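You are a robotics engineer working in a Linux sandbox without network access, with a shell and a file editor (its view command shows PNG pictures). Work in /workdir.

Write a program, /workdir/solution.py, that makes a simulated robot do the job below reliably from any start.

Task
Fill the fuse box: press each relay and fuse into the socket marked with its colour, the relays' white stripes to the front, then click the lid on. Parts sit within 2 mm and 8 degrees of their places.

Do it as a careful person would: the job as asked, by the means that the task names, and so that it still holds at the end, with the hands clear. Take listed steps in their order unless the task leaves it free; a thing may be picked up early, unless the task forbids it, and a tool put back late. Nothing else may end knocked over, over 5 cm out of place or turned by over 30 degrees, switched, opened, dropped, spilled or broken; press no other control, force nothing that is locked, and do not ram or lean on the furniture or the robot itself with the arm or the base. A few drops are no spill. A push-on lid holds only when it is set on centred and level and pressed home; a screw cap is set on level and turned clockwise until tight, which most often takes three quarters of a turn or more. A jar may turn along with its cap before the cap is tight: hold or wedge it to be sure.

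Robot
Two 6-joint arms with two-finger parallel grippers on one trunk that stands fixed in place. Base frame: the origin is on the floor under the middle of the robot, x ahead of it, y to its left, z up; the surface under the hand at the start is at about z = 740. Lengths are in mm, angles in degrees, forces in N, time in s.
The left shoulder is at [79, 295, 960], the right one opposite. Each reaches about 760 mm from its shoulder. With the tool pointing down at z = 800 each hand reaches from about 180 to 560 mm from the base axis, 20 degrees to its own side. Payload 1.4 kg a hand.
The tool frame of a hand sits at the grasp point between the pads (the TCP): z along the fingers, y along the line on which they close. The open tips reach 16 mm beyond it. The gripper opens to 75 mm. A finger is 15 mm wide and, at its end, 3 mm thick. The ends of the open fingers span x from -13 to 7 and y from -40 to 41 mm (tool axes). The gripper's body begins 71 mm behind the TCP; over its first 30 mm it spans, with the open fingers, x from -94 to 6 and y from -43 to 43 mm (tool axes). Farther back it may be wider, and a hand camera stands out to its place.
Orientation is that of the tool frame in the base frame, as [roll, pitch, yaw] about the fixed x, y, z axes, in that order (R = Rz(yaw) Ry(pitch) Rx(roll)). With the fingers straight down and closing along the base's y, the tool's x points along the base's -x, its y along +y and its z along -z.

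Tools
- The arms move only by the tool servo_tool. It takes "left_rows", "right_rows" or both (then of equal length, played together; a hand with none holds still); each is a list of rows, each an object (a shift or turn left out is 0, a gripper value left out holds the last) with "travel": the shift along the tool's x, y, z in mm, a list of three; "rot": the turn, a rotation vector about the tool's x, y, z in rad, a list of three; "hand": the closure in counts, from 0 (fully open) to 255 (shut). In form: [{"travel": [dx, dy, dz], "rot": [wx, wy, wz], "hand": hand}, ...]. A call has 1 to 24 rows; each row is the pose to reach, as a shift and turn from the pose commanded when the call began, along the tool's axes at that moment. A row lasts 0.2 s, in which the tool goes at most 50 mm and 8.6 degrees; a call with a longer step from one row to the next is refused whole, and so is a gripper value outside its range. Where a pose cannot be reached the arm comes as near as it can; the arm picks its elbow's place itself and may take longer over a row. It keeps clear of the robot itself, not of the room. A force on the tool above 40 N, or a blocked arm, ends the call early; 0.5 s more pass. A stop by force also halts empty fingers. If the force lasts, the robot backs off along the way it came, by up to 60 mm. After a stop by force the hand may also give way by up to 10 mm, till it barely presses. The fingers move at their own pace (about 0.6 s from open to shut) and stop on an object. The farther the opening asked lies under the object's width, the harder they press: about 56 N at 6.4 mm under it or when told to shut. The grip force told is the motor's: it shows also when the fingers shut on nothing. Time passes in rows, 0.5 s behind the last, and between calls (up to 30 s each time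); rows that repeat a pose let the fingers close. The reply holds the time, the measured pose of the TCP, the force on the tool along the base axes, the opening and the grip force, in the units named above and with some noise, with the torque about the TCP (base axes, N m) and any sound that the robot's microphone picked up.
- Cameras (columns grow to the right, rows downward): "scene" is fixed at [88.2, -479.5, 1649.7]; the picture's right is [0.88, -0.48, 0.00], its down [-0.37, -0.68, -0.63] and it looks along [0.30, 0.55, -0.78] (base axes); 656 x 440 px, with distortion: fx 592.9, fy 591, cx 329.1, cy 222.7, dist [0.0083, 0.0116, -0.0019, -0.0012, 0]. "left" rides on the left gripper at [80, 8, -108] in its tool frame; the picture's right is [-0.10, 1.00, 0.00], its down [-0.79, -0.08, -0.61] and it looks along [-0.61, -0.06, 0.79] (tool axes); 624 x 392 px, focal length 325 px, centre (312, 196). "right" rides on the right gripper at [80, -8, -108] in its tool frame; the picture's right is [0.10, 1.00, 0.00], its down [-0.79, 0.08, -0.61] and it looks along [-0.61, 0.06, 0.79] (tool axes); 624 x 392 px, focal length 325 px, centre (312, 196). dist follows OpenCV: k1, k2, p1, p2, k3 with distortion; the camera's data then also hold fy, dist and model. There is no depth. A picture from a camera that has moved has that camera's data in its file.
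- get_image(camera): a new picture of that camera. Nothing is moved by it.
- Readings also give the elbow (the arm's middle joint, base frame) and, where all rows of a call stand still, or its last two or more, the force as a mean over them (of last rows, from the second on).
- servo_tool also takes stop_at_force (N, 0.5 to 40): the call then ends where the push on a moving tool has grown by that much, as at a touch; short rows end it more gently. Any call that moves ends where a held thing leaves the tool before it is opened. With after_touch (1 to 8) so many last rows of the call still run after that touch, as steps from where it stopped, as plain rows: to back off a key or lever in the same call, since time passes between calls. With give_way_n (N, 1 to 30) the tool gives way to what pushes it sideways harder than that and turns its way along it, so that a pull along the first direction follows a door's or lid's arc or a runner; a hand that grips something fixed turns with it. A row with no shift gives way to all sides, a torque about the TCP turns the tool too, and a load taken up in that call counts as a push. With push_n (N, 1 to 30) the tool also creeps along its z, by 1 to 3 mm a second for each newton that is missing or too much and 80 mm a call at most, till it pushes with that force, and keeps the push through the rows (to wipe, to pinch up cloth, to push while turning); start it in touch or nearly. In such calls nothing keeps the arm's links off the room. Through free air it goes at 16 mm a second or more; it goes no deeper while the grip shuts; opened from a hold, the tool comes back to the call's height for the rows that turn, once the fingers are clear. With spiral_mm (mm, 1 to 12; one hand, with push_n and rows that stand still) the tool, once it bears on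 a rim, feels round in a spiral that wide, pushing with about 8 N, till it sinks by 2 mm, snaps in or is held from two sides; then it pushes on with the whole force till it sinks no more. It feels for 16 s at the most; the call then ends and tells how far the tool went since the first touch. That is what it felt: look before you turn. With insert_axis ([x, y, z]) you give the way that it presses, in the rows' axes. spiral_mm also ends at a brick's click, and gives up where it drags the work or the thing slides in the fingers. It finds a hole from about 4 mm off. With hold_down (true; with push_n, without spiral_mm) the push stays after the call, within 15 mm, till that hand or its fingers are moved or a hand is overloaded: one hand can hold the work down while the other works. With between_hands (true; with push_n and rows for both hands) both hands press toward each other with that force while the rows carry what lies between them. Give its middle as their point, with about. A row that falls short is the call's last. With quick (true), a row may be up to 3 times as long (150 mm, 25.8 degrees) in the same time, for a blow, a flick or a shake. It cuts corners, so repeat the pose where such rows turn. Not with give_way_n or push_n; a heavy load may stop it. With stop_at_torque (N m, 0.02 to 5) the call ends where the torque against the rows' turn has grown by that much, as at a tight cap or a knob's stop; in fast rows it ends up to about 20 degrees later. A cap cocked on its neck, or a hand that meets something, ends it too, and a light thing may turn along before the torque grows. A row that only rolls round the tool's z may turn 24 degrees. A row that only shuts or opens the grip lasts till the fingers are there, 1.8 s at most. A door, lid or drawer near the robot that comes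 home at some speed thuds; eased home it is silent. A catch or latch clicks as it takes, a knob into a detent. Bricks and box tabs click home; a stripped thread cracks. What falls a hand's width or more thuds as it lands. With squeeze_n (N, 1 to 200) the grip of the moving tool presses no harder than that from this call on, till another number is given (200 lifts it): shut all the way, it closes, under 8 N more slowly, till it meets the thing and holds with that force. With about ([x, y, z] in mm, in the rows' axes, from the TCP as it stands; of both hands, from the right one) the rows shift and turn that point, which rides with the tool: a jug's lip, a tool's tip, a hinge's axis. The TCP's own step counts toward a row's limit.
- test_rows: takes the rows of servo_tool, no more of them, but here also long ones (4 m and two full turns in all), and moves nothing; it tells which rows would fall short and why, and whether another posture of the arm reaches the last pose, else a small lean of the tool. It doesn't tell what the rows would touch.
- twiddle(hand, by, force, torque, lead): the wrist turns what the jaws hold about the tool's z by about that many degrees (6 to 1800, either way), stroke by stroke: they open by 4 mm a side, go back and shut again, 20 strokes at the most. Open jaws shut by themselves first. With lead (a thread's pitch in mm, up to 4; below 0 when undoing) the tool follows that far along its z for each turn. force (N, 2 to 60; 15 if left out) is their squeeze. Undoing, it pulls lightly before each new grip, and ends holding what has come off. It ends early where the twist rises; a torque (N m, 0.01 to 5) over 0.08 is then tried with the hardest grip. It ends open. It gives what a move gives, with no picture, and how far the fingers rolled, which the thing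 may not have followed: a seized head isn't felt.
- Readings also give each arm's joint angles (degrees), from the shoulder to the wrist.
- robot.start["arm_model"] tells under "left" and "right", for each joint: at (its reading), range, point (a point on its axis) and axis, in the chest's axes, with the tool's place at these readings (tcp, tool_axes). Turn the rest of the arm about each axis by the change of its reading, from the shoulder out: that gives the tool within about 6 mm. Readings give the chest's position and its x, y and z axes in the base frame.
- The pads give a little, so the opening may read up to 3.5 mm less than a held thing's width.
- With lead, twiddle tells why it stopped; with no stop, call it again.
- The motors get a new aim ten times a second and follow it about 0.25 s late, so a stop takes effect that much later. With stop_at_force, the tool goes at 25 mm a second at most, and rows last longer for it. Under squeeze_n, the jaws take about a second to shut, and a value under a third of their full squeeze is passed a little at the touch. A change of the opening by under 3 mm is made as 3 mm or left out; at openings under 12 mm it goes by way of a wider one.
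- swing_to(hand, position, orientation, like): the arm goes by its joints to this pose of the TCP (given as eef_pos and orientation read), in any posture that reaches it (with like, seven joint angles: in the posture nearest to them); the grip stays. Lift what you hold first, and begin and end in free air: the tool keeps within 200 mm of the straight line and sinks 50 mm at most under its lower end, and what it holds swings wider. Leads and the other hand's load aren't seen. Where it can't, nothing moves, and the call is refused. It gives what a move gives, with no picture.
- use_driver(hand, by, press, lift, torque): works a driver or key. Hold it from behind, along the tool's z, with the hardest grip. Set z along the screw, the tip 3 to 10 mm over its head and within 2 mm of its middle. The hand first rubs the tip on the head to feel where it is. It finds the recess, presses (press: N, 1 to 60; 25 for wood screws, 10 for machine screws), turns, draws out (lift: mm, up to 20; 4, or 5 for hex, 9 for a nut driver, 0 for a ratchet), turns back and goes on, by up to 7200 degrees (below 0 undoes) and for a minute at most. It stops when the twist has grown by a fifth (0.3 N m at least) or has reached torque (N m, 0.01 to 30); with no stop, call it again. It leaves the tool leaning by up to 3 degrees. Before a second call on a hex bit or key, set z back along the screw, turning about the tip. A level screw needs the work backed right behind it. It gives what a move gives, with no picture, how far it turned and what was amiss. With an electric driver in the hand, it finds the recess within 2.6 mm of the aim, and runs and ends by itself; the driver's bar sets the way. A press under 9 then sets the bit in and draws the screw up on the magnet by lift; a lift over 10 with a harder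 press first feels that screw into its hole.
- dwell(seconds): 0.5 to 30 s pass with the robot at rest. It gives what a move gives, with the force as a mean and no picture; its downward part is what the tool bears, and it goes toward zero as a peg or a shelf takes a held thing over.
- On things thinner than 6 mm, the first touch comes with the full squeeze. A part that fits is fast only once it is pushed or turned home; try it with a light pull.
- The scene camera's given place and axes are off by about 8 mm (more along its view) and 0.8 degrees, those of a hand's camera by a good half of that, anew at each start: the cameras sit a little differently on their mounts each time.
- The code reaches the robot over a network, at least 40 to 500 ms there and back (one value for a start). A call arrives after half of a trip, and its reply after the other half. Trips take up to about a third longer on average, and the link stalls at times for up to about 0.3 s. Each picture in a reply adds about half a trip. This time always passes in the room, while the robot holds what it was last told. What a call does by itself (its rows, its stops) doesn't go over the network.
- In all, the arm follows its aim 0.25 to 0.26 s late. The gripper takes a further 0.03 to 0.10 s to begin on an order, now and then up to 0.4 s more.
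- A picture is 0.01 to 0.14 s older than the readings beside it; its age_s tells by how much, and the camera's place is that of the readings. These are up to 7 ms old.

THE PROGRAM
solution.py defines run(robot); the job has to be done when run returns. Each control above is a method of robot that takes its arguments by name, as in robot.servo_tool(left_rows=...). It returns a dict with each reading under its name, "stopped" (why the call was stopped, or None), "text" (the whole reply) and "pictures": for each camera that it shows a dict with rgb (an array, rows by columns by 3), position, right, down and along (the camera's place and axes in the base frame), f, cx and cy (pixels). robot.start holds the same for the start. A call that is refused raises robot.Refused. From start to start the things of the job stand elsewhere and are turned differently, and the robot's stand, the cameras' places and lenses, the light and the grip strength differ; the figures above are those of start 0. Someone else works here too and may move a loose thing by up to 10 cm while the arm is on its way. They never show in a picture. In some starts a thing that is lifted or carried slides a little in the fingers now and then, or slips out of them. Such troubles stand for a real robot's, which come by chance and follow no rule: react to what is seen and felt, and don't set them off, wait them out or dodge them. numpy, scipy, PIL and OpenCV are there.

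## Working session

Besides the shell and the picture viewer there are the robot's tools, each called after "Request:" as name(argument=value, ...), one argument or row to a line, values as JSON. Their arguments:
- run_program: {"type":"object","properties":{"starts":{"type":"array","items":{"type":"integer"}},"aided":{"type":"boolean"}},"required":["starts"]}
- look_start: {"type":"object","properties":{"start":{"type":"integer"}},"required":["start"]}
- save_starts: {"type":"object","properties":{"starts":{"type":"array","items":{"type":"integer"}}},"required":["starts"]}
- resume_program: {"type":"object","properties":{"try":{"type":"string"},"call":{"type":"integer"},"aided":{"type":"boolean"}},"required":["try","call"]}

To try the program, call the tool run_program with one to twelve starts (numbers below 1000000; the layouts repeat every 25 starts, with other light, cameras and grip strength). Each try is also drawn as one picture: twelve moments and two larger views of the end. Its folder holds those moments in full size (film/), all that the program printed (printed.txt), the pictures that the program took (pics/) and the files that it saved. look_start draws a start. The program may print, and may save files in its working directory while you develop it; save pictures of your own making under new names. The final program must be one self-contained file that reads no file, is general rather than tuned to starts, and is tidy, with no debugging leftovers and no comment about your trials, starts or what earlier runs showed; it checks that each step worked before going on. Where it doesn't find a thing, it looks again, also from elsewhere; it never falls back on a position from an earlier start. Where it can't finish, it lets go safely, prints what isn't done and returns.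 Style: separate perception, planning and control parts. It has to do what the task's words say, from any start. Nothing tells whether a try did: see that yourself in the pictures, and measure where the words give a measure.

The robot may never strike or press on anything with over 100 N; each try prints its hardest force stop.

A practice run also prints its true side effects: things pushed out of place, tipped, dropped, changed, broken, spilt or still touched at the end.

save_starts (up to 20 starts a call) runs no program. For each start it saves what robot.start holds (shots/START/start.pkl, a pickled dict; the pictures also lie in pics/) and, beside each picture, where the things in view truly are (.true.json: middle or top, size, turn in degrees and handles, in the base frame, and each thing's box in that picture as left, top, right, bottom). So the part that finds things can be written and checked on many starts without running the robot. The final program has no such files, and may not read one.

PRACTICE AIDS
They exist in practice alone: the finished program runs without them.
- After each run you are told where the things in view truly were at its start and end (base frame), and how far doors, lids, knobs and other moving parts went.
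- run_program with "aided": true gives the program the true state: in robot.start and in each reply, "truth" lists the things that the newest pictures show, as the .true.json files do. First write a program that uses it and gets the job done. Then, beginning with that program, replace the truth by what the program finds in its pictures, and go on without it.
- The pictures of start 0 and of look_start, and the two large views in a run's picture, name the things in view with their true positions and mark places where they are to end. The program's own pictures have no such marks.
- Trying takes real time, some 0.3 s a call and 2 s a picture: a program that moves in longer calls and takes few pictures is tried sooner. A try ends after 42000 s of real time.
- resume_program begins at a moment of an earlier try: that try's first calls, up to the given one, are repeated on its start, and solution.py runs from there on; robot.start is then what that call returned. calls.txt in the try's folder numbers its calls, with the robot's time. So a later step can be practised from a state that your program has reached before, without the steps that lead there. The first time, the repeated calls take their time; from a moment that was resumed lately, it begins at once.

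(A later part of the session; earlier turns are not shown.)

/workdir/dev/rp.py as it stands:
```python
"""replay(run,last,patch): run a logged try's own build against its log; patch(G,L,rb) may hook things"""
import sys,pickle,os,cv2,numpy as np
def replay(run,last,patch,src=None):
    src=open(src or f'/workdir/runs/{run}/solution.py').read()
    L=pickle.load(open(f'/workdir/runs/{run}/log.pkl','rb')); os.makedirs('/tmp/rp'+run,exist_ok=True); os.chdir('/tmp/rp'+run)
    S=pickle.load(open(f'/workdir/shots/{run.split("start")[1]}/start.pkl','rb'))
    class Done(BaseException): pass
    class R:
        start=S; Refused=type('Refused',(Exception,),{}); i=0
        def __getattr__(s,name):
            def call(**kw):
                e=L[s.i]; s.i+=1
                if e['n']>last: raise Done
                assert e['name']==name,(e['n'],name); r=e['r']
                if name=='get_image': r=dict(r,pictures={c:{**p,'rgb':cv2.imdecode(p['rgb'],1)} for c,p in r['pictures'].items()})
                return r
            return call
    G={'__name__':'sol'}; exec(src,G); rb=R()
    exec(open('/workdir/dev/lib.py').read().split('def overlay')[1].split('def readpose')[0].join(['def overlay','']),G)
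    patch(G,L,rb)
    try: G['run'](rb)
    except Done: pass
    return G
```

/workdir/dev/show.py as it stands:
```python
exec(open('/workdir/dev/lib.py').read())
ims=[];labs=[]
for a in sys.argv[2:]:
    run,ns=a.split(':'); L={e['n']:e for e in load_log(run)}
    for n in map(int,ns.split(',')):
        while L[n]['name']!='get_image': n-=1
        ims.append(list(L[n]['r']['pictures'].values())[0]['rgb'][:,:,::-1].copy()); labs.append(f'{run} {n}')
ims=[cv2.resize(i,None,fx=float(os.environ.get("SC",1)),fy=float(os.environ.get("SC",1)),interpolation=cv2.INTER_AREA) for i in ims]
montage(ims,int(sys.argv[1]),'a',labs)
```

Request:
run_program(
  starts=[104,120,101,103,105,106,108,109,114,123],
  aided=true,
)

```text
start 104: the program ran to its end; ended at 1439 s after 577 calls; force stops 0; side effects: none; picture: runs/057_start104/film.png
truly, at the start (base frame, mm): grey relay middle [316.0, 321.0, 767.0], turned -73.0 degrees; black relay middle [334.0, 265.0, 767.0], turned -73.0 degrees; purple relay middle [363.0, 366.0, 767.0], turned -73.0 degrees; black relay middle [380.0, 310.0, 767.0], turned -73.0 degrees; grey relay middle [299.0, 376.0, 767.0], turned -73.0 degrees; orange fuse middle [589.0, -62.0, 744.0], turned -55.0 degrees; yellow fuse middle [292.0, -44.0, 765.0], turned -59.0 degrees; blue fuse middle [413.0, -132.0, 765.0], turned -59.0 degrees; green fuse middle [340.0, -123.0, 765.0], turned -59.0 degrees; red fuse middle [389.0, -93.0, 765.0], turned -59.0 degrees; yellow fuse middle [316.0, -84.0, 765.0], turned -59.0 degrees; orange fuse middle [366.0, -54.0, 765.0], turned -59.0 degrees; green fuse middle [364.0, -162.0, 765.0], turned -59.0 degrees; fuse box lid middle [590.0, 429.0, 773.0], turned -82.0 degrees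; fuse holder middle [353.0, -88.0, 750.0], turned -59.0 degrees; relay holder middle [344.0, 329.0, 750.0], turned -73.0 degrees
truly, at the end (base frame, mm): grey relay middle [552.0, 220.0, 784.0], turned -90.0 degrees; black relay middle [552.0, 170.0, 784.0], turned -90.0 degrees; purple relay middle [552.0, 120.0, 783.0], turned -90.0 degrees; black relay middle [552.0, 70.0, 784.0], turned -91.0 degrees; grey relay middle [552.0, 20.0, 784.0], turned -90.0 degrees; orange fuse middle [498.0, 227.0, 781.0], turned -90.0 degrees; yellow fuse middle [498.0, 74.0, 781.0], turned -90.0 degrees; blue fuse middle [498.0, 166.0, 781.0], turned -90.0 degrees; green fuse middle [498.0, 13.0, 781.0], turned -90.0 degrees; red fuse middle [498.0, 105.0, 781.0], turned -90.0 degrees; yellow fuse middle [498.0, 196.0, 781.0], turned -90.0 degrees; orange fuse middle [498.0, 44.0, 781.0], turned -90.0 degrees; green fuse middle [498.0, 135.0, 781.0], turned -90.0 degrees; fuse box lid middle [520.0, 120.0, 801.0], turned -90.0 degrees; relay holder middle [344.0, 329.0, 750.0], turned -73.0 degrees; scrap tray middle [405.0, -670.0, 754.0], turned -90.0 degrees
Setback: the grey relay slipped out of the fingers.
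Setback: the grey relay slipped out of the fingers.
All relays and fuses are in and the lid is on.

start 120: the program ran to its end; ended at 1782 s after 731 calls; force stops 2, the hardest at 40 N; side effects: none; picture: runs/057_start120/film.png
truly, at the start (base frame, mm): grey relay middle [423.0, 257.0, 767.0], turned -62.0 degrees; black relay middle [450.0, 205.0, 767.0], turned -62.0 degrees; purple relay middle [461.0, 309.0, 767.0], turned -62.0 degrees; black relay middle [487.0, 258.0, 767.0], turned -62.0 degrees; grey relay middle [396.0, 308.0, 767.0], turned -62.0 degrees; orange fuse middle [607.0, -234.0, 765.0], turned -92.0 degrees; blue fuse middle [603.0, -372.0, 765.0], turned -92.0 degrees; green fuse middle [546.0, -325.0, 765.0], turned -92.0 degrees; red fuse middle [604.0, -326.0, 765.0], turned -92.0 degrees; orange fuse middle [606.0, -280.0, 765.0], turned -92.0 degrees; green fuse middle [545.0, -370.0, 765.0], turned -92.0 degrees; fuse box lid middle [627.0, 308.0, 773.0], turned -91.0 degrees; relay holder middle [448.0, 270.0, 750.0], turned -62.0 degrees; scrap tray middle [405.0, -770.0, 754.0], turned -90.0 degrees; fuse holder middle [576.0, -302.0, 750.0], turned -92.0 degrees
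truly, at the end (base frame, mm): grey relay middle [552.0, 120.0, 783.0], turned -90.0 degrees; black relay middle [659.0, -44.0, 754.0], turned -90.0 degrees; purple relay middle [552.0, 20.0, 784.0], turned -90.0 degrees; black relay middle [552.0, -30.0, 784.0], turned -89.0 degrees; grey relay middle [552.0, -80.0, 784.0], turned -90.0 degrees; orange fuse middle [498.0, 127.0, 781.0], turned -90.0 degrees; yellow fuse middle [498.0, 96.0, 781.0], turned 90.0 degrees; blue fuse middle [498.0, 66.0, 781.0], turned -90.0 degrees; green fuse middle [498.0, 35.0, 781.0], turned -90.0 degrees; red fuse middle [498.0, 5.0, 782.0], turned -90.0 degrees; green fuse middle [498.0, -87.0, 781.0], turned -90.0 degrees; fuse box lid middle [627.0, 308.0, 773.0], turned -91.0 degrees; relay holder middle [448.0, 270.0, 750.0], turned -62.0 degrees; fuse holder middle [576.0, -302.0, 750.0], turned -91.0 degrees; scrap tray middle [405.0, -770.0, 754.0], turned -90.0 degrees
Setback: the yellow fuse isn't where it was.
Setback: the fuse box isn't where it was.
Setback: the black relay slipped out of the fingers.
Setback: the black relay slipped out of the fingers.
Setback: the black relay wasn't found.
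Setback: the black relay wasn't found.
Setback: the black relay wasn't found.
Not done: relay place 2 of the fuse box isn't filled; the lid isn't on.

start 101: the program ran to its end; ended at 909 s after 434 calls; force stops 0; side effects: none; picture: runs/057_start101/film.png
truly, at the start (base frame, mm): grey relay middle [409.0, 232.0, 767.0], turned -52.0 degrees; black relay middle [444.0, 186.0, 767.0], turned -52.0 degrees; purple relay middle [436.0, 291.0, 767.0], turned -52.0 degrees; black relay middle [472.0, 245.0, 767.0], turned -52.0 degrees; grey relay middle [373.0, 278.0, 767.0], turned -52.0 degrees; orange fuse middle [590.0, -174.0, 765.0], turned -97.0 degrees; yellow fuse middle [532.0, -167.0, 765.0], turned -97.0 degrees; blue fuse middle [573.0, -311.0, 765.0], turned -97.0 degrees; green fuse middle [521.0, -259.0, 765.0], turned -97.0 degrees; red fuse middle [578.0, -266.0, 765.0], turned -97.0 degrees; yellow fuse middle [527.0, -213.0, 765.0], turned -97.0 degrees; orange fuse middle [584.0, -220.0, 765.0], turned -97.0 degrees; green fuse middle [515.0, -304.0, 765.0], turned -97.0 degrees; fuse box lid middle [609.0, 353.0, 773.0], turned -93.0 degrees; relay holder middle [431.0, 250.0, 750.0], turned -52.0 degrees; scrap tray middle [405.0, -770.0, 754.0], turned -90.0 degrees
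truly, at the end (base frame, mm): grey relay middle [552.0, -80.0, 784.0], turned -90.0 degrees; black relay middle [553.0, -30.0, 784.0], turned -90.0 degrees; purple relay middle [552.0, 20.0, 784.0], turned -90.0 degrees; black relay middle [552.0, 70.0, 784.0], turned -90.0 degrees; grey relay middle [552.0, 120.0, 784.0], turned -91.0 degrees; orange fuse middle [498.0, 127.0, 781.0], turned -90.0 degrees; yellow fuse middle [498.0, -26.0, 781.0], turned -90.0 degrees; blue fuse middle [498.0, 66.0, 781.0], turned 90.0 degrees; green fuse middle [498.0, 35.0, 781.0], turned -90.0 degrees; red fuse middle [498.0, 5.0, 781.0], turned -90.0 degrees; yellow fuse middle [498.0, 96.0, 781.0], turned -90.0 degrees; orange fuse middle [498.0, -56.0, 781.0], turned -90.0 degrees; green fuse middle [498.0, -87.0, 781.0], turned -90.0 degrees; fuse box lid middle [520.0, 20.0, 801.0], turned -90.0 degrees; relay holder middle [431.0, 250.0, 750.0], turned -52.0 degrees; fuse holder middle [553.0, -239.0, 750.0], turned -97.0 degrees
Setback: the black relay slipped out of the fingers.
Setback: the blue fuse slipped out of the fingers.
All relays and fuses are in and the lid is on.

start 103: the program ran to its end; ended at 760 s after 419 calls; force stops 0; side effects: none; picture: runs/057_start103/film.png
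truly, at the start (base frame, mm): grey relay middle [326.0, 277.0, 767.0], turned -69.0 degrees; black relay middle [346.0, 223.0, 767.0], turned -69.0 degrees; purple relay middle [369.0, 325.0, 767.0], turned -69.0 degrees; black relay middle [390.0, 271.0, 767.0], turned -69.0 degrees; grey relay middle [305.0, 331.0, 767.0], turned -69.0 degrees; orange fuse middle [364.0, -85.0, 765.0], turned -68.0 degrees; yellow fuse middle [310.0, -107.0, 765.0], turned -68.0 degrees; blue fuse middle [416.0, -214.0, 765.0], turned -68.0 degrees; green fuse middle [345.0, -192.0, 765.0], turned -68.0 degrees; red fuse middle [398.0, -171.0, 765.0], turned -68.0 degrees; yellow fuse middle [327.0, -150.0, 765.0], turned -68.0 degrees; orange fuse middle [381.0, -128.0, 765.0], turned -68.0 degrees; green fuse middle [362.0, -235.0, 765.0], turned -68.0 degrees; fuse box lid middle [561.0, 395.0, 773.0], turned -69.0 degrees; fuse holder middle [363.0, -160.0, 750.0], turned -68.0 degrees; relay holder middle [353.0, 287.0, 750.0], turned -69.0 degrees
truly, at the end (base frame, mm): grey relay middle [552.0, 170.0, 783.0], turned -91.0 degrees; black relay middle [552.0, 120.0, 783.0], turned -91.0 degrees; purple relay middle [552.0, 70.0, 784.0], turned -91.0 degrees; black relay middle [553.0, 20.0, 784.0], turned -90.0 degrees; grey relay middle [552.0, -30.0, 784.0], turned -90.0 degrees; orange fuse middle [498.0, 177.0, 781.0], turned -90.0 degrees; yellow fuse middle [498.0, 146.0, 781.0], turned -90.0 degrees; blue fuse middle [498.0, 116.0, 781.0], turned -90.0 degrees; green fuse middle [498.0, -37.0, 781.0], turned -90.0 degrees; red fuse middle [498.0, 55.0, 782.0], turned -90.0 degrees; yellow fuse middle [498.0, 24.0, 781.0], turned -90.0 degrees; orange fuse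 middle [498.0, -6.0, 781.0], turned -90.0 degrees; green fuse middle [498.0, 85.0, 781.0], turned -90.0 degrees; fuse box lid middle [520.0, 70.0, 801.0], turned -90.0 degrees; relay holder middle [353.0, 287.0, 750.0], turned -69.0 degrees; fuse holder middle [363.0, -161.0, 750.0], turned -69.0 degrees
Setback: the grey relay slipped out of the fingers.
Setback: the black relay slipped out of the fingers.
All relays and fuses are in and the lid is on.

start 105: the program ran to its end; ended at 774 s after 394 calls; force stops 0; side effects: none; picture: runs/057_start105/film.png
truly, at the start (base frame, mm): grey relay middle [354.0, 277.0, 767.0], turned -70.0 degrees; black relay middle [374.0, 222.0, 767.0], turned -70.0 degrees; purple relay middle [398.0, 324.0, 767.0], turned -70.0 degrees; black relay middle [418.0, 270.0, 767.0], turned -70.0 degrees; grey relay middle [334.0, 331.0, 767.0], turned -70.0 degrees; orange fuse middle [400.0, -200.0, 765.0], turned -113.0 degrees; yellow fuse middle [347.0, -178.0, 765.0], turned -113.0 degrees; blue fuse middle [347.0, -328.0, 765.0], turned -113.0 degrees; green fuse middle [311.0, -263.0, 765.0], turned -113.0 degrees; red fuse middle [365.0, -285.0, 765.0], turned -113.0 degrees; yellow fuse middle [329.0, -220.0, 765.0], turned -113.0 degrees; orange fuse middle [383.0, -243.0, 765.0], turned -113.0 degrees; green fuse middle [294.0, -305.0, 765.0], turned -113.0 degrees; fuse box lid middle [596.0, 365.0, 773.0], turned -93.0 degrees; fuse holder middle [347.0, -253.0, 750.0], turned -113.0 degrees; relay holder middle [381.0, 287.0, 750.0], turned -70.0 degrees
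truly, at the end (base frame, mm): grey relay middle [552.0, -80.0, 784.0], turned -90.0 degrees; black relay middle [552.0, -30.0, 785.0], turned -90.0 degrees; purple relay middle [552.0, 20.0, 784.0], turned -90.0 degrees; black relay middle [552.0, 69.0, 784.0], turned -90.0 degrees; grey relay middle [552.0, 120.0, 784.0], turned -90.0 degrees; orange fuse middle [498.0, 127.0, 781.0], turned -90.0 degrees; yellow fuse middle [498.0, -26.0, 781.0], turned -90.0 degrees; blue fuse middle [498.0, 66.0, 781.0], turned -90.0 degrees; green fuse middle [498.0, -87.0, 781.0], turned -90.0 degrees; red fuse middle [498.0, 5.0, 781.0], turned -90.0 degrees; yellow fuse middle [498.0, 96.0, 781.0], turned -90.0 degrees; orange fuse middle [498.0, -56.0, 781.0], turned -90.0 degrees; green fuse middle [498.0, 35.0, 781.0], turned -90.0 degrees; fuse box lid middle [520.0, 20.0, 801.0], turned -90.0 degrees; relay holder middle [381.0, 287.0, 750.0], turned -70.0 degrees; fuse holder middle [347.0, -253.0, 750.0], turned -112.0 degrees
Setback: the grey relay slipped out of the fingers.
Setback: the black relay slipped out of the fingers.
All relays and fuses are in and the lid is on.

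start 106: the program ran to its end; ended at 1111 s after 590 calls; force stops 3, the hardest at 41 N; side effects: none; picture: runs/057_start106/film.png
truly, at the start (base frame, mm): grey relay middle [354.0, 200.0, 767.0], turned -101.0 degrees; black relay middle [343.0, 143.0, 767.0], turned -101.0 degrees; purple relay middle [416.0, 218.0, 767.0], turned -101.0 degrees; black relay middle [406.0, 161.0, 767.0], turned -101.0 degrees; grey relay middle [365.0, 257.0, 767.0], turned -101.0 degrees; orange fuse middle [384.0, -145.0, 765.0], turned -100.0 degrees; yellow fuse middle [327.0, -135.0, 765.0], turned -100.0 degrees; blue fuse middle [360.0, -281.0, 765.0], turned -100.0 degrees; green fuse middle [311.0, -226.0, 765.0], turned -100.0 degrees; red fuse middle [368.0, -236.0, 765.0], turned -100.0 degrees; yellow fuse middle [319.0, -181.0, 765.0], turned -100.0 degrees; orange fuse middle [376.0, -191.0, 765.0], turned -100.0 degrees; green fuse middle [303.0, -271.0, 765.0], turned -100.0 degrees; fuse box lid middle [616.0, 349.0, 773.0], turned -94.0 degrees; relay holder middle [382.0, 195.0, 750.0], turned -101.0 degrees; fuse holder middle [343.0, -208.0, 750.0], turned -100.0 degrees
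truly, at the end (base frame, mm): grey relay middle [552.0, -80.0, 784.0], turned -90.0 degrees; black relay middle [552.0, -31.0, 784.0], turned -90.0 degrees; purple relay middle [552.0, 20.0, 784.0], turned -91.0 degrees; black relay middle [552.0, 70.0, 784.0], turned -90.0 degrees; grey relay middle [552.0, 120.0, 784.0], turned -90.0 degrees; orange fuse middle [498.0, -56.0, 781.0], turned -90.0 degrees; yellow fuse middle [498.0, -26.0, 781.0], turned -90.0 degrees; blue fuse middle [498.0, 66.0, 781.0], turned -90.0 degrees; green fuse middle [498.0, -87.0, 781.0], turned -90.0 degrees; red fuse middle [498.0, 5.0, 781.0], turned -90.0 degrees; yellow fuse middle [498.0, 96.0, 781.0], turned -90.0 degrees; orange fuse middle [498.0, 127.0, 781.0], turned -90.0 degrees; green fuse middle [498.0, 35.0, 781.0], turned -90.0 degrees; fuse box lid middle [520.0, 20.0, 801.0], turned -90.0 degrees; relay holder middle [383.0, 196.0, 750.0], turned -101.0 degrees; fuse holder middle [343.0, -208.0, 750.0], turned -100.0 degrees
Setback: the grey relay slipped out of the fingers.
Setback: the black relay slipped out of the fingers.
Setback: the yellow fuse doesn't go into fuse place 2 of the fuse box.
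All relays and fuses are in and the lid is on.

start 108: the program ran to its end; ended at 1858 s after 733 calls; force stops 1, the hardest at 40 N; side effects: none; picture: runs/057_start108/film.png
truly, at the start (base frame, mm): grey relay middle [356.0, 262.0, 767.0], turned -80.0 degrees; black relay middle [365.0, 205.0, 767.0], turned -80.0 degrees; purple relay middle [408.0, 300.0, 767.0], turned -80.0 degrees; black relay middle [418.0, 243.0, 767.0], turned -80.0 degrees; grey relay middle [346.0, 319.0, 767.0], turned -80.0 degrees; orange fuse middle [480.0, -227.0, 765.0], turned -86.0 degrees; yellow fuse middle [422.0, -232.0, 765.0], turned -86.0 degrees; blue fuse middle [490.0, -365.0, 765.0], turned -86.0 degrees; green fuse middle [429.0, -324.0, 765.0], turned -86.0 degrees; red fuse middle [487.0, -319.0, 765.0], turned -86.0 degrees; yellow fuse middle [425.0, -278.0, 765.0], turned -86.0 degrees; orange fuse middle [483.0, -273.0, 765.0], turned -86.0 degrees; green fuse middle [432.0, -369.0, 765.0], turned -86.0 degrees; fuse box lid middle [578.0, 323.0, 773.0], turned -84.0 degrees; relay holder middle [384.0, 267.0, 750.0], turned -80.0 degrees; fuse holder middle [456.0, -298.0, 750.0], turned -86.0 degrees
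truly, at the end (base frame, mm): grey relay middle [622.0, 1.0, 759.0], turned -67.0 degrees; black relay middle [552.0, 20.0, 783.0], turned -91.0 degrees; purple relay middle [552.0, -30.0, 783.0], turned -91.0 degrees; black relay middle [552.0, -80.0, 783.0], turned -90.0 degrees; grey relay middle [552.0, -130.0, 783.0], turned -91.0 degrees; orange fuse middle [498.0, 77.0, 781.0], turned -90.0 degrees; yellow fuse middle [498.0, 46.0, 781.0], turned -90.0 degrees; blue fuse middle [498.0, 16.0, 781.0], turned -90.0 degrees; green fuse middle [498.0, -15.0, 781.0], turned -90.0 degrees; red fuse middle [498.0, -45.0, 781.0], turned -90.0 degrees; yellow fuse middle [498.0, -76.0, 781.0], turned -90.0 degrees; orange fuse middle [498.0, -106.0, 781.0], turned -90.0 degrees; green fuse middle [498.0, -137.0, 781.0], turned -90.0 degrees; fuse box lid middle [578.0, 323.0, 773.0], turned -84.0 degrees; relay holder middle [384.0, 267.0, 750.0], turned -81.0 degrees; fuse holder middle [456.0, -298.0, 750.0], turned -86.0 degrees
Setback: the grey relay slipped out of the fingers.
Setback: the grey relay wasn't found.
Setback: the grey relay slipped out of the fingers.
Setback: the fuse box doesn't show.
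Setback: the grey relay wasn't found.
Setback: the grey relay wasn't found.
Not done: relay place 1 of the fuse box isn't filled; the lid isn't on.

start 109: the program ran to its end; ended at 3721 s after 1229 calls; force stops 2, the hardest at 42 N; side effects: none; picture: runs/057_start109/film.png
truly, at the start (base frame, mm): grey relay middle [330.0, 175.0, 767.0], turned -69.0 degrees; black relay middle [351.0, 121.0, 767.0], turned -69.0 degrees; purple relay middle [374.0, 223.0, 767.0], turned -69.0 degrees; black relay middle [395.0, 168.0, 767.0], turned -69.0 degrees; grey relay middle [309.0, 229.0, 767.0], turned -69.0 degrees; orange fuse middle [609.0, -209.0, 765.0], turned -81.0 degrees; yellow fuse middle [552.0, -219.0, 765.0], turned -81.0 degrees; blue fuse middle [632.0, -346.0, 765.0], turned -81.0 degrees; green fuse middle [567.0, -310.0, 765.0], turned -81.0 degrees; red fuse middle [624.0, -300.0, 765.0], turned -81.0 degrees; yellow fuse middle [559.0, -264.0, 765.0], turned -81.0 degrees; orange fuse middle [617.0, -255.0, 765.0], turned -81.0 degrees; green fuse middle [574.0, -355.0, 765.0], turned -81.0 degrees; fuse box lid middle [578.0, 358.0, 773.0], turned -64.0 degrees; relay holder middle [357.0, 185.0, 750.0], turned -69.0 degrees; scrap tray middle [405.0, -770.0, 754.0], turned -90.0 degrees
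truly, at the end (base frame, mm): grey relay middle [552.0, -80.0, 784.0], turned -89.0 degrees; black relay middle [552.0, -30.0, 785.0], turned -89.0 degrees; purple relay middle [552.0, 20.0, 784.0], turned -91.0 degrees; black relay middle [552.0, 70.0, 784.0], turned -90.0 degrees; grey relay middle [546.0, 118.0, 795.0], turned -175.0 degrees; orange fuse middle [498.0, 127.0, 781.0], turned -90.0 degrees; yellow fuse middle [498.0, 96.0, 781.0], turned -90.0 degrees; blue fuse middle [498.0, 66.0, 781.0], turned -90.0 degrees; green fuse middle [498.0, 35.0, 781.0], turned -90.0 degrees; red fuse middle [498.0, 5.0, 781.0], turned -90.0 degrees; orange fuse middle [498.0, -56.0, 781.0], turned -90.0 degrees; green fuse middle [498.0, -87.0, 781.0], turned -90.0 degrees; fuse box lid middle [578.0, 358.0, 773.0], turned -64.0 degrees; fuse holder middle [592.0, -283.0, 750.0], turned -81.0 degrees; scrap tray middle [405.0, -770.0, 754.0], turned -90.0 degrees
Setback: the black relay slipped out of the fingers.
Setback: the grey relay slipped out of the fingers.
Setback: the grey relay wasn't found.
Setback: the grey relay wasn't found.
Setback: the grey relay doesn't go into relay place 1 of the fuse box.
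Setback: the grey relay doesn't go into relay place 1 of the fuse box.
Setback: the grey relay doesn't go into relay place 1 of the fuse box.
Setback: the grey relay doesn't go into relay place 1 of the fuse box.
Not done: relay place 1 of the fuse box isn't filled; the lid isn't on.

start 114: the program ran to its end; ended at 1308 s after 566 calls; force stops 0; side effects: none; picture: runs/057_start114/film.png
truly, at the start (base frame, mm): grey relay middle [436.0, 167.0, 767.0], turned -70.0 degrees; black relay middle [456.0, 113.0, 767.0], turned -70.0 degrees; purple relay middle [481.0, 214.0, 767.0], turned -70.0 degrees; black relay middle [501.0, 160.0, 767.0], turned -70.0 degrees; grey relay middle [416.0, 222.0, 767.0], turned -70.0 degrees; orange fuse middle [570.0, -321.0, 765.0], turned -112.0 degrees; yellow fuse middle [517.0, -299.0, 765.0], turned -112.0 degrees; blue fuse middle [519.0, -449.0, 765.0], turned -112.0 degrees; green fuse middle [482.0, -385.0, 765.0], turned -112.0 degrees; red fuse middle [536.0, -406.0, 765.0], turned -112.0 degrees; yellow fuse middle [499.0, -342.0, 765.0], turned -112.0 degrees; orange fuse middle [553.0, -364.0, 765.0], turned -112.0 degrees; green fuse middle [465.0, -427.0, 765.0], turned -112.0 degrees; fuse box lid middle [620.0, 220.0, 773.0], turned -90.0 degrees; relay holder middle [463.0, 177.0, 750.0], turned -70.0 degrees; fuse holder middle [518.0, -374.0, 750.0], turned -112.0 degrees
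truly, at the end (base frame, mm): grey relay middle [552.0, -180.0, 783.0], turned -90.0 degrees; black relay middle [552.0, -130.0, 783.0], turned -90.0 degrees; purple relay middle [552.0, -80.0, 783.0], turned -90.0 degrees; black relay middle [552.0, -31.0, 784.0], turned -90.0 degrees; grey relay middle [552.0, 20.0, 784.0], turned -90.0 degrees; orange fuse middle [498.0, 27.0, 781.0], turned -90.0 degrees; yellow fuse middle [498.0, -4.0, 781.0], turned -90.0 degrees; blue fuse middle [498.0, -34.0, 781.0], turned -90.0 degrees; green fuse middle [498.0, -65.0, 781.0], turned -90.0 degrees; red fuse middle [498.0, -95.0, 781.0], turned -90.0 degrees; yellow fuse middle [498.0, -126.0, 781.0], turned -90.0 degrees; orange fuse middle [498.0, -156.0, 781.0], turned -90.0 degrees; green fuse middle [498.0, -187.0, 781.0], turned -90.0 degrees; fuse box lid middle [520.0, -80.0, 801.0], turned -90.0 degrees; fuse holder middle [518.0, -374.0, 750.0], turned -112.0 degrees; relay holder middle [463.0, 177.0, 750.0], turned -70.0 degrees
Setback: the grey relay slipped out of the fingers.
Setback: the grey relay slipped out of the fingers.
Setback: the grey relay has moved.
Setback: the lid slipped out of the fingers.
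Setback: the left hand was stopped on its way.
Setback: the fingers missed the lid's handle.
All relays and fuses are in and the lid is on.

start 123: the program ran to its end; ended at 1557 s after 611 calls; force stops 0; side effects: none; picture: runs/057_start123/film.png
truly, at the start (base frame, mm): grey relay middle [429.0, 169.0, 767.0], turned -103.0 degrees; black relay middle [417.0, 112.0, 767.0], turned -103.0 degrees; purple relay middle [492.0, 184.0, 767.0], turned -103.0 degrees; black relay middle [480.0, 128.0, 767.0], turned -103.0 degrees; grey relay middle [442.0, 225.0, 767.0], turned -103.0 degrees; orange fuse middle [371.0, -183.0, 765.0], turned -53.0 degrees; yellow fuse middle [325.0, -218.0, 765.0], turned -53.0 degrees; blue fuse middle [454.0, -293.0, 765.0], turned -53.0 degrees; green fuse middle [380.0, -291.0, 765.0], turned -53.0 degrees; red fuse middle [427.0, -256.0, 765.0], turned -53.0 degrees; yellow fuse middle [353.0, -254.0, 765.0], turned -53.0 degrees; orange fuse middle [399.0, -220.0, 765.0], turned -53.0 degrees; green fuse middle [408.0, -328.0, 765.0], turned -53.0 degrees; fuse box lid middle [620.0, 248.0, 773.0], turned -87.0 degrees; fuse holder middle [390.0, -255.0, 750.0], turned -53.0 degrees; relay holder middle [458.0, 162.0, 750.0], turned -103.0 degrees
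truly, at the end (base frame, mm): 
Setback: the yellow fuse slipped out of the fingers.
Setback: the yellow fuse wasn't found.
Setback: the orange fuse slipped out of the fingers.
Setback: the orange fuse isn't where it was.
Setback: the orange fuse isn't where it was.
Setback: the orange fuse isn't where it was.
Setback: the orange fuse isn't where it was.
Setback: the orange fuse isn't where it was.
Setback: the orange fuse isn't where it was.
Setback: the orange fuse wasn't found.
Setback: the orange fuse isn't where it was.
Setback: the orange fuse isn't where it was.
Setback: the orange fuse isn't where it was.
Setback: the orange fuse isn't where it was.
Setback: the orange fuse isn't where it was.
Setback: the orange fuse isn't where it was.
Setback: the orange fuse isn't where it was.
Setback: the yellow fuse wasn't found.
Setback: the yellow fuse wasn't found.
Setback: the yellow fuse wasn't found.
Not done: fuse place 6 of the fuse box isn't filled; fuse place 7 of the fuse box isn't filled; the lid isn't on.
```

```bash
cd /workdir; for s in 120 108; do python dev/dig.py 057_start$s | grep -v "truth\|held" | sed -n '/DROP/,$p' | cut -c1-220 | head -40; done
```

```text
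[171 389s] DROP black relay row 4 [538.44 -26.53 826.15]
[172 390s] PRINT Setback: the black relay slipped out of the fingers.
[176 397s]   identify [535.34 -10.57 785.4 ] [539.79 -23.29 789.83   0.     0.   -86.81]
[176 397s] STRAY black relay (array([539.79, -23.29, 789.83,   0.  ,   0.  , -86.81]), 'pins', array([ 1.  ,  0.06, -0.  ])) [([549.0, -29.0, 793.0], -90.0, 9)]
[176 397s] REGRASP ('right', 28.0, 'yaw 3 lean 45', 'leeway 11.1', '->', (array([350.,   0., 752.]), array([-0., -0., -1.]), 'yaw 150 lean -45'), '24.0')
[195 470s]   identify [360.56 -25.93 740.  ] [ 350.13  -16.39  735.44   -0.     -0.   -130.21]
[195 470s] STRAY black relay (array([ 350.13,  -16.39,  735.44,   -0.  ,   -0.  , -130.21]), 'pins', array([ 0.76, -0.65, -0.  ])) [([363.0, -22.0, 754.0], 48.0, 90)]
[195 470s] REGRASP ('right', 28.0, 'yaw 140 lean -30', 'leeway 17.0', '->', (array([ 370., -137.,  754.]), array([-0.,  1., -0.]), 'yaw -90 lean -30'), '4.0')
[202 513s]   took [-0.9  -2.72  1.31  0.   -0.88 -0.49] gap 27.2
[212 539s]   identify [ 374.22 -136.06  740.  ] [ 374.08 -143.16  740.58    0.      0.      0.48]
[212 539s] STRAY black relay (array([ 374.08, -143.16,  740.58,    0.  ,    0.  ,    0.48]), 'pins', array([-0.01,  1.  , -0.  ])) [([384.0, -139.0, 754.0], 179.0, 90)]
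[212 539s] REGRASP ('right', 28.0, 'yaw 90 lean 45', 'leeway 11.1', '->', (array([350.,   0., 752.]), array([-0., -0., -1.]), 'yaw 150 lean -45'), '16.0')
[230 614s]   identify [376.22  -8.57 740.  ] [355.08   2.8  743.11   0.     0.   -28.6 ]
[230 614s] STRAY black relay (array([355.08,   2.8 , 743.11,   0.  ,   0.  , -28.6 ]), 'pins', array([-0., -0., -1.])) [([368.0, -1.0, 759.0], -121.0, 0)]
[230 614s] REGRASP ('left', 28.0, 'yaw -29 lean 22', 'leeway 36.1', '->', ('relay place 1 of the fuse box', 'yaw 3 lean 22'), '36.0')
[255 677s] DROP black relay row 8 [552.96 -40.05 832.52]
[256 678s] PRINT Setback: the black relay slipped out of the fingers.
[261 692s]   identify [ 633.54 -217.63  740.  ] None
[263 696s]   identify [543.4  242.36 740.  ] None
[265 702s]   identify [634.24 558.36 740.  ] None
[269 709s]   identify [645.89 -38.77 740.  ] None
[271 713s]   identify [ 627.88 -122.92  740.  ] None
[283 741s]   identify [631.1  -97.19 740.  ] None
[288 753s]   identify [442.37 192.63 759.74] None
[294 778s]   identify [477.87 272.45 759.74] None
[296 785s]   identify [394.14 292.53 759.74] None
[304 812s]   identify [ 282.36 -124.89  740.  ] None
[318 842s]   identify [546.66 165.01 740.  ] None
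[325 863s]   identify [436.36 -81.05 740.  ] None
[334 885s]   identify [433.07 283.02 755.45] None
[336 900s] PRINT Setback: the black relay wasn't found.
[585 1334s]   identify [ 638.47 -125.43  740.  ] None
[589 1342s]   identify [652.68 -39.48 740.  ] None
[600 1367s]   identify [485.8  243.06 756.59] None
[604 1386s]   identify [ 655.12 -217.62  740.  ] None
[606 1389s]   identify [441.96 191.76 759.26] None
[612 1423s]   identify [418.63 241.77 759.26] None
[614 1433s]   identify [455.81 291.07 759.26] None
[616 1449s]   identify [394.18 291.13 759.26] None
[623 1472s]   identify [ 281.32 -126.    740.  ] None
[38 74s] DROP grey relay row 2 [544.57 -81.37 857.65]
[39 75s] PRINT Setback: the grey relay slipped out of the fingers.
[45 85s]   identify [ 623.86 -119.94  740.  ] None
[48 93s]   identify [611.79  10.48 740.  ] None
[53 108s]   identify [ 679.94 -247.49  740.  ] None
[59 118s]   identify [ 637.59 -151.55  740.  ] None
[61 126s]   identify [ 432.71 -207.67  740.  ] None
[84 184s]   identify [342.08 233.56 768.77] None
[92 216s]   identify [380.1  277.46 768.77] None
[94 232s]   identify [315.53 249.98 768.77] None
[98 246s]   identify [ 547.39 -164.76  740.  ] None
[104 266s]   identify [ 627.79 -178.65  740.  ] None
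[108 275s]   identify [594.05  -8.5  740.  ] None
[113 292s]   identify [672.81   0.95 740.  ] None
[115 300s]   identify [ 408.61 -349.82  740.  ] None
[121 314s]   identify [ 423.6  -344.23  759.76] None
[127 330s]   identify [531.47 120.44 740.  ] None
[133 354s]   identify [458.4 114.5 740. ] None
[139 377s]   identify [335.61 272.82 765.26] None
[141 390s]   identify [384.45 335.33 765.26] None
[143 396s]   identify [341.05 341.1  765.26] None
[149 410s]   identify [530.87 469.92 740.  ] None
[149 410s] PRINT Setback: the grey relay wasn't found.
[157 425s] DROP grey relay row 10 [527.26  28.54 855.53]
[158 426s] PRINT Setback: the grey relay slipped out of the fingers.
[160 429s] FOUND relay holder [None, None, 'black', 'purple', 'black']
[196 489s]   seat relay place 3 of the fuse box (purple) black rise 4.2 False
[203 504s]   took [-1.3   0.16 -2.76  0.01  0.7   0.42] gap 27.3
[228 544s]   see fuse box left NONE
[238 566s]   seat relay place 4 of the relay holder (None) purple rise 1.9 False
[238 566s] PRINT Setback: the fuse box doesn't show.
[434 893s]   identify [ 634.95 -148.21  740.  ] None
[437 904s]   identify [697.23 183.66 740.  ] None
[443 920s]   identify [618.12  24.   740.  ] None
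[450 940s]   identify [683.   -80.05 740.  ] None
[453 949s]   identify [484.64 171.99 740.  ] [481.22 149.96 748.38   0.     0.   176.59]
[453 949s] STRAY grey relay (array([481.22, 149.96, 748.38,   0.  ,   0.  , 176.59]), 'pins', array([-0.06, -1.  , -0.  ])) [([622.0, 1.0, 759.0], -67.0, 180), ([501.0, 142.0, 754.0], -104.0, 90)]
[453 949s] REGRASP ('left', 28.0, 'yaw 87 lean 15', 'leeway 16.6', '->', (array([ 350., -117.,  754.]), array([-0.,  1., -0.]), 'yaw -90 lean 15'), '-10.7')
[470 1016s]   identify [ 364.72 -108.04  740.  ] [ 365.59 -114.52  739.79    0.      0.      0.57]
[470 1016s] STRAY grey relay (array([ 365.59, -114.52,  739.79,    0.  ,    0.  ,    0.57]), 'pins', array([-0.01,  1.  , -0.  ])) [([622.0, 1.0, 759.0], -67.0, 180), ([372.0, -118.0, 754.0], 88.0, 90)]
```

```bash
cd /workdir && for s in 109 123; do python dev/dig.py 057_start$s | grep -v "truth\|held" | sed -n '/DROP/,$p' | cut -c1-220 | head -50; done
```

```text
[104 227s] DROP black relay row 1 [538.27  71.82 828.27]
[105 228s] PRINT Setback: the black relay slipped out of the fingers.
[107 232s] FOUND relay holder ['grey', None, None, None, None]
[113 244s]   identify [508.64  79.2  781.51] [ 505.39   82.74  780.97   -0.     -0.   -124.84]
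[113 244s] STRAY black relay (array([ 505.39,   82.74,  780.97,   -0.  ,   -0.  , -124.84]), 'pins', array([ 0.82, -0.57, -0.  ])) [([519.0, 75.0, 790.0], -125.0, 90)]
[113 244s] REGRASP ('left', 28.0, 'yaw -35 lean 45', 'leeway 11.1', '->', (array([350.,   0., 752.]), array([-0., -0., -1.]), 'yaw -150 lean -45'), '12.0')
[131 316s]   identify [367.29  -1.22 740.  ] [ 363.7    -3.68  737.48   -0.     -0.   -153.29]
[131 316s] STRAY black relay (array([ 363.7 ,   -3.68,  737.48,   -0.  ,   -0.  , -153.29]), 'pins', array([-0., -0., -1.])) [([364.0, 3.0, 759.0], 118.0, 0)]
[131 316s] REGRASP ('left', 28.0, 'yaw -153 lean -15', 'leeway 34.7', '->', ('relay place 2 of the relay holder', 'yaw 21 lean -15'), '21.5')
[151 379s]   seat relay place 2 of the relay holder (None) black rise 3.6 False
[178 439s] DROP grey relay row 9 [545.2  123.73 844.14]
[179 441s] PRINT Setback: the grey relay slipped out of the fingers.
[181 444s] FOUND relay holder [None, None, None, None, None]
[185 452s]   identify [474.84 195.03 740.  ] None
[195 495s]   identify [379.65 167.51 763.4 ] None
[201 548s]   identify [345.62 122.2  763.4 ] None
[207 599s]   identify [360.97 218.46 763.4 ] None
[212 644s]   identify [ 664.48 -230.16  740.  ] None
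[217 658s]   identify [625.43 -94.71 740.  ] None
[221 669s]   identify [696.71 280.07 740.  ] None
[223 673s]   identify [ 638.25 -141.37  740.  ] None
[228 687s]   identify [312.56 173.2  762.76] None
[234 737s]   identify [292.37 224.68 762.76] None
[247 785s]   identify [544.59 170.93 740.  ] None
[262 834s]   identify [331.56 143.09 760.5 ] None
[269 884s]   identify [ 616.45 -338.33  758.61] None
[271 887s]   identify [ 549.83 -345.68  740.  ] None
[277 904s] PRINT Setback: the grey relay wasn't found.
[468 1351s]   identify [ 640.51 -137.46  740.  ] None
[475 1368s]   identify [467.49 176.83 740.  ] [458.08 194.26 742.97   0.     0.    97.11]
[475 1368s] STRAY grey relay (array([458.08, 194.26, 742.97,   0.  ,   0.  ,  97.11]), 'pins', array([-0., -0.,  1.])) [([469.0, 189.0, 759.0], -173.0, 180)]
[475 1368s] REGRASP None
[475 1368s] DRAG left yaw -75 lean 8 [-18.12 -67.61   0.  ]
[488 1426s]   identify [380.06 170.25 761.82] None
[494 1470s]   identify [456.56 196.33 740.  ] None
[499 1498s]   identify [ 660.65 -211.56  740.  ] None
[504 1511s]   identify [344.63 124.17 763.12] None
[510 1555s]   identify [359.69 220.33 763.12] None
[520 1604s]   identify [313.16 174.79 763.21] None
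[526 1647s]   identify [292.71 226.19 763.21] None
[537 1696s]   identify [622.65 -92.56 740.  ] None
[541 1706s]   identify [ 641.23 -158.87  740.  ] None
[550 1729s]   identify [326.25 154.55 755.33] None
[558 1782s]   identify [543.18 172.24 740.  ] None
[574 1830s]   identify [ 557.44 -355.97  740.  ] None
[578 1844s] PRINT Setback: the grey relay wasn't found.
[582 1852s]   identify [380.68 169.93 762.  ] None
[588 1900s]   identify [457.33 196.02 740.  ] [456.24 194.81 732.7    0.     0.     6.44]
[588 1900s] STRAY grey relay (array([456.24, 194.81, 732.7 ,   0.  ,   0.  ,   6.44]), 'pins', array([-0., -0., -1.])) [([467.0, 190.0, 759.0], -174.0, 180)]
[588 1900s] REGRASP ('left', 28.0, 'yaw 6 lean 22', 'leeway 24.4', '->', ('relay place 1 of the fuse box', 'yaw -0 lean 22'), '36.0')
[175 353s] DROP yellow fuse row 8 [501.37  -0.56 860.95]
[176 355s] PRINT Setback: the yellow fuse slipped out of the fingers.
[178 358s] FOUND fuse holder ['yellow', None, 'green', 'green', None, 'orange', 'red', 'blue']
[196 401s]   identify [479.85 -88.31 776.75] None
[214 455s]   identify [ 354.58 -195.39  740.  ] None
[234 500s]   identify [490.41 -94.65 740.  ] None
[241 523s]   identify [501.12  12.71 740.  ] None
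[244 534s] PRINT Setback: the yellow fuse wasn't found.
[329 692s] DROP orange fuse row 8 [ 510.31 -151.89  835.63]
[330 693s] PRINT Setback: the orange fuse slipped out of the fingers.
[332 695s] FOUND fuse holder [None, None, None, 'green', None, None, None, None]
[336 702s]   identify [ 637.66 -146.83  740.  ] [ 627.58 -150.38  738.54    0.      0.    152.97]
[336 702s] STRAY orange fuse (array([ 627.58, -150.38,  738.54,    0.  ,    0.  ,  152.97]), 'pins', array([-0., -0.,  1.])) []
[336 702s] REGRASP None
[336 702s] DRAG right yaw 30 lean 40 [18.12 67.61  0.  ]
[338 730s]   see orange fuse right NONE
[338 730s] PRINT Setback: the orange fuse isn't where it was.
[342 736s]   identify [ 634.9  -149.03  740.  ] [ 630.07 -150.02  736.73    0.      0.    147.43]
[342 736s] STRAY orange fuse (array([ 630.07, -150.02,  736.73,    0.  ,    0.  ,  147.43]), 'pins', array([-0., -0.,  1.])) []
[342 736s] REGRASP None
[342 736s] DRAG right yaw 30 lean 40 [ 0. 70.  0.]
[344 763s]   see orange fuse right NONE
[344 763s] PRINT Setback: the orange fuse isn't where it was.
[348 770s]   identify [ 633.68 -149.76  740.  ] [ 630.22 -148.71  736.78    0.      0.    146.37]
[348 770s] STRAY orange fuse (array([ 630.22, -148.71,  736.78,    0.  ,    0.  ,  146.37]), 'pins', array([-0., -0.,  1.])) []
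[348 770s] REGRASP None
[348 770s] DRAG right yaw 30 lean 40 [ 0. 70.  0.]
[350 796s]   see orange fuse right NONE
[350 796s] PRINT Setback: the orange fuse isn't where it was.
[354 803s]   identify [ 634.11 -149.11  740.  ] [ 628.9  -149.27  737.88    0.      0.    146.49]
[354 803s] STRAY orange fuse (array([ 628.9 , -149.27,  737.88,    0.  ,    0.  ,  146.49]), 'pins', array([-0., -0.,  1.])) []
[354 803s] REGRASP None
[354 803s] DRAG right yaw 30 lean 40 [ 0. 70.  0.]
[356 827s]   see orange fuse right NONE
[356 827s] PRINT Setback: the orange fuse isn't where it was.
[360 834s]   identify [ 633.98 -149.13  740.  ] [ 638.62 -152.54  734.79    0.      0.    158.8 ]
[360 834s] STRAY orange fuse (array([ 638.62, -152.54,  734.79,    0.  ,    0.  ,  158.8 ]), 'pins', array([-0., -0.,  1.])) []
[360 834s] REGRASP None
[360 834s] DRAG right yaw 30 lean 40 [ 0. 70.  0.]
[362 866s]   see orange fuse right NONE
[362 866s] PRINT Setback: the orange fuse isn't where it was.
[366 873s]   identify [ 633.78 -148.2   740.  ] [ 628.32 -149.65  738.1     0.      0.    149.32]
[366 873s] STRAY orange fuse (array([ 628.32, -149.65,  738.1 ,    0.  ,    0.  ,  149.32]), 'pins', array([-0., -0.,  1.])) []
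[366 873s] REGRASP None
[366 873s] DRAG right yaw 30 lean 40 [ 0. 70.  0.]
[368 898s]   see orange fuse right NONE
[368 898s] PRINT Setback: the orange fuse isn't where it was.
[395 949s]   identify [ 635.69 -137.84  740.  ] None
[421 1005s]   identify [520.88  49.19 740.  ] None
[435 1041s]   identify [527.34  21.91 740.  ] None
```

```bash
cd /workdir && SC=0.72 python dev/show.py 3 057_start120:269,589 057_start108:48,443 057_start109:185,475,588 057_start123:180,196,241,334,336
```

```text
(no output)
```

View /workdir/view/a.png

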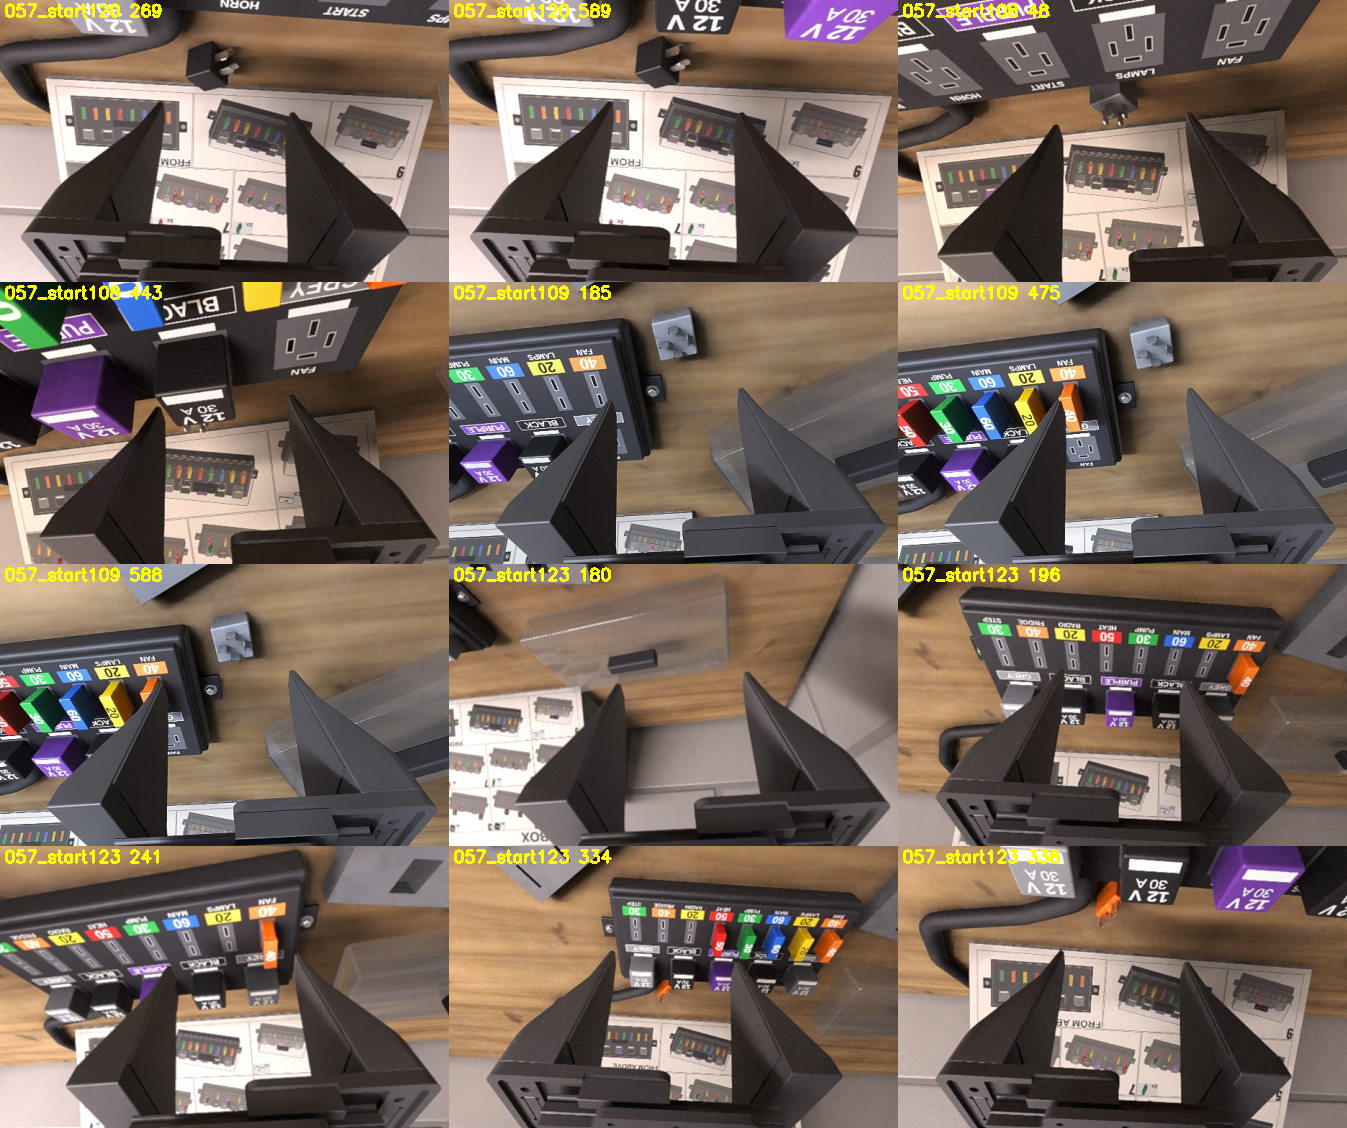

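```bash
cd /workdir && grep -c slipped runs/0{30,34,41,48}_*/printed.txt | grep -v ":0"; grep -h "Setback" runs/0{30,34,41,48}_*/printed.txt | sed 's/[0-9]//g' | sort | uniq -c | sort -rn | head -30; cat dev/t116.py dev/t119.py
```

```text
runs/034_start114/printed.txt:1
runs/034_start119/printed.txt:2
runs/048_start152/printed.txt:1
     12 Setback: the lid is out of reach.
      9 Setback: the left hand was stopped on its way.
      7 Setback: the fuse box doesn't show.
      6 Setback: the fingers missed the yellow fuse.
      3 Setback: the orange fuse wasn't found.
      3 Setback: the black relay wasn't found.
      2 Setback: the yellow fuse isn't where it was.
      2 Setback: the grey relay doesn't go into relay place  of the fuse box.
      2 Setback: the blue fuse has moved.
      2 Setback: the blue fuse doesn't go into fuse place  of the fuse box.
      1 Setback: the yellow fuse wasn't found.
      1 Setback: the yellow fuse doesn't go into fuse place  of the fuse holder.
      1 Setback: the relay holder has moved.
      1 Setback: the red fuse doesn't go into fuse place  of the fuse box.
      1 Setback: the lid slipped out of the fingers.
      1 Setback: the lid doesn't click on.
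      1 Setback: the green fuse slipped out of the fingers.
      1 Setback: the green fuse doesn't go into fuse place  of the fuse box.
      1 Setback: the fuse holder has moved.
      1 Setback: the fingers missed the orange fuse.
      1 Setback: the blue fuse slipped out of the fingers.
      1 Setback: the black relay slipped out of the fingers.
      1 Setback: the black relay has moved.
"""collect the relay identifications of a run: view, camera, spot, all candidates, truth"""
from rp import replay
import numpy as np, pickle, sys, re
run=sys.argv[1]; OUT=[]
last=max([int(m.group(1)) for l in open(f'/workdir/runs/{run}/trace.txt') if (m:=re.match(r'\[(\d+) .*STRAY \w+ relay \(',l))] or [0])
def patch(G,L,rb):
    S=G['Scan']; old=S.candidates
    def cand(s,kind,colour,spot):
        out=list(old(s,kind,colour,spot))
        if out and kind.name=='relay':
            OUT.append(dict(run=run,n=rb.i,colour=colour,spot=spot,camera=s.camera,view=dict(s.rest.__dict__),
                cands=[(sc,t,f.seen,f.support,f.count) for sc,t,f in out],truth=[t for t in L[rb.i-1]['r'].get('truth') or [] if t['name']==colour+' relay']))
        return out
    S.candidates=cand
try:
    if last: replay(run,last,patch)
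except AssertionError as e: print('diverged',e)
pickle.dump(OUT,open(f'/tmp/id_{run}.pkl','wb')); print(run,last,len(OUT))
exec(open('t118.py').read().split("if __name__")[0])
same=0
for i,o in enumerate(CASES):
    v=view_of(o); old=max(o['cands'],key=lambda c:c[0]); sc=Scan.__new__(Scan); sc.rest=v; sc.camera=o['camera']
    new=max(sc.candidates(Relay,o['colour'],o['spot']),key=lambda c:c[0],default=None)
    if new and np.allclose(new[1],old[1]) and np.allclose(new[2].seen,old[2],atol=1e-3): same+=1; continue
    p=o['camera']@old[2]; t=min(o['truth'],key=lambda t:np.linalg.norm(np.array(t['centre'][:2])-p[:2,3]),default=None)
    print(i,o['run'],o['colour'],'old up',old[1][2,2].round(),'new',new and (int(new[1][2,2].round()),round(new[0])),'true tilt',t and t['tilt'],flush=True)
print('unchanged',same,'of',len(CASES))
```

Request:
save_starts(
  starts=[101,103,105,106,108,109],
)

```text
shots/101: start.pkl, pics/000_scene.true.json, pics/000_right.true.json, pics/000_left.true.json
shots/103: start.pkl, pics/000_scene.true.json, pics/000_right.true.json, pics/000_left.true.json
shots/105: start.pkl, pics/000_scene.true.json, pics/000_right.true.json, pics/000_left.true.json
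shots/106: start.pkl, pics/000_scene.true.json, pics/000_right.true.json, pics/000_left.true.json
shots/108: start.pkl, pics/000_scene.true.json, pics/000_right.true.json, pics/000_left.true.json
shots/109: start.pkl, pics/000_scene.true.json, pics/000_right.true.json, pics/000_left.true.json
```

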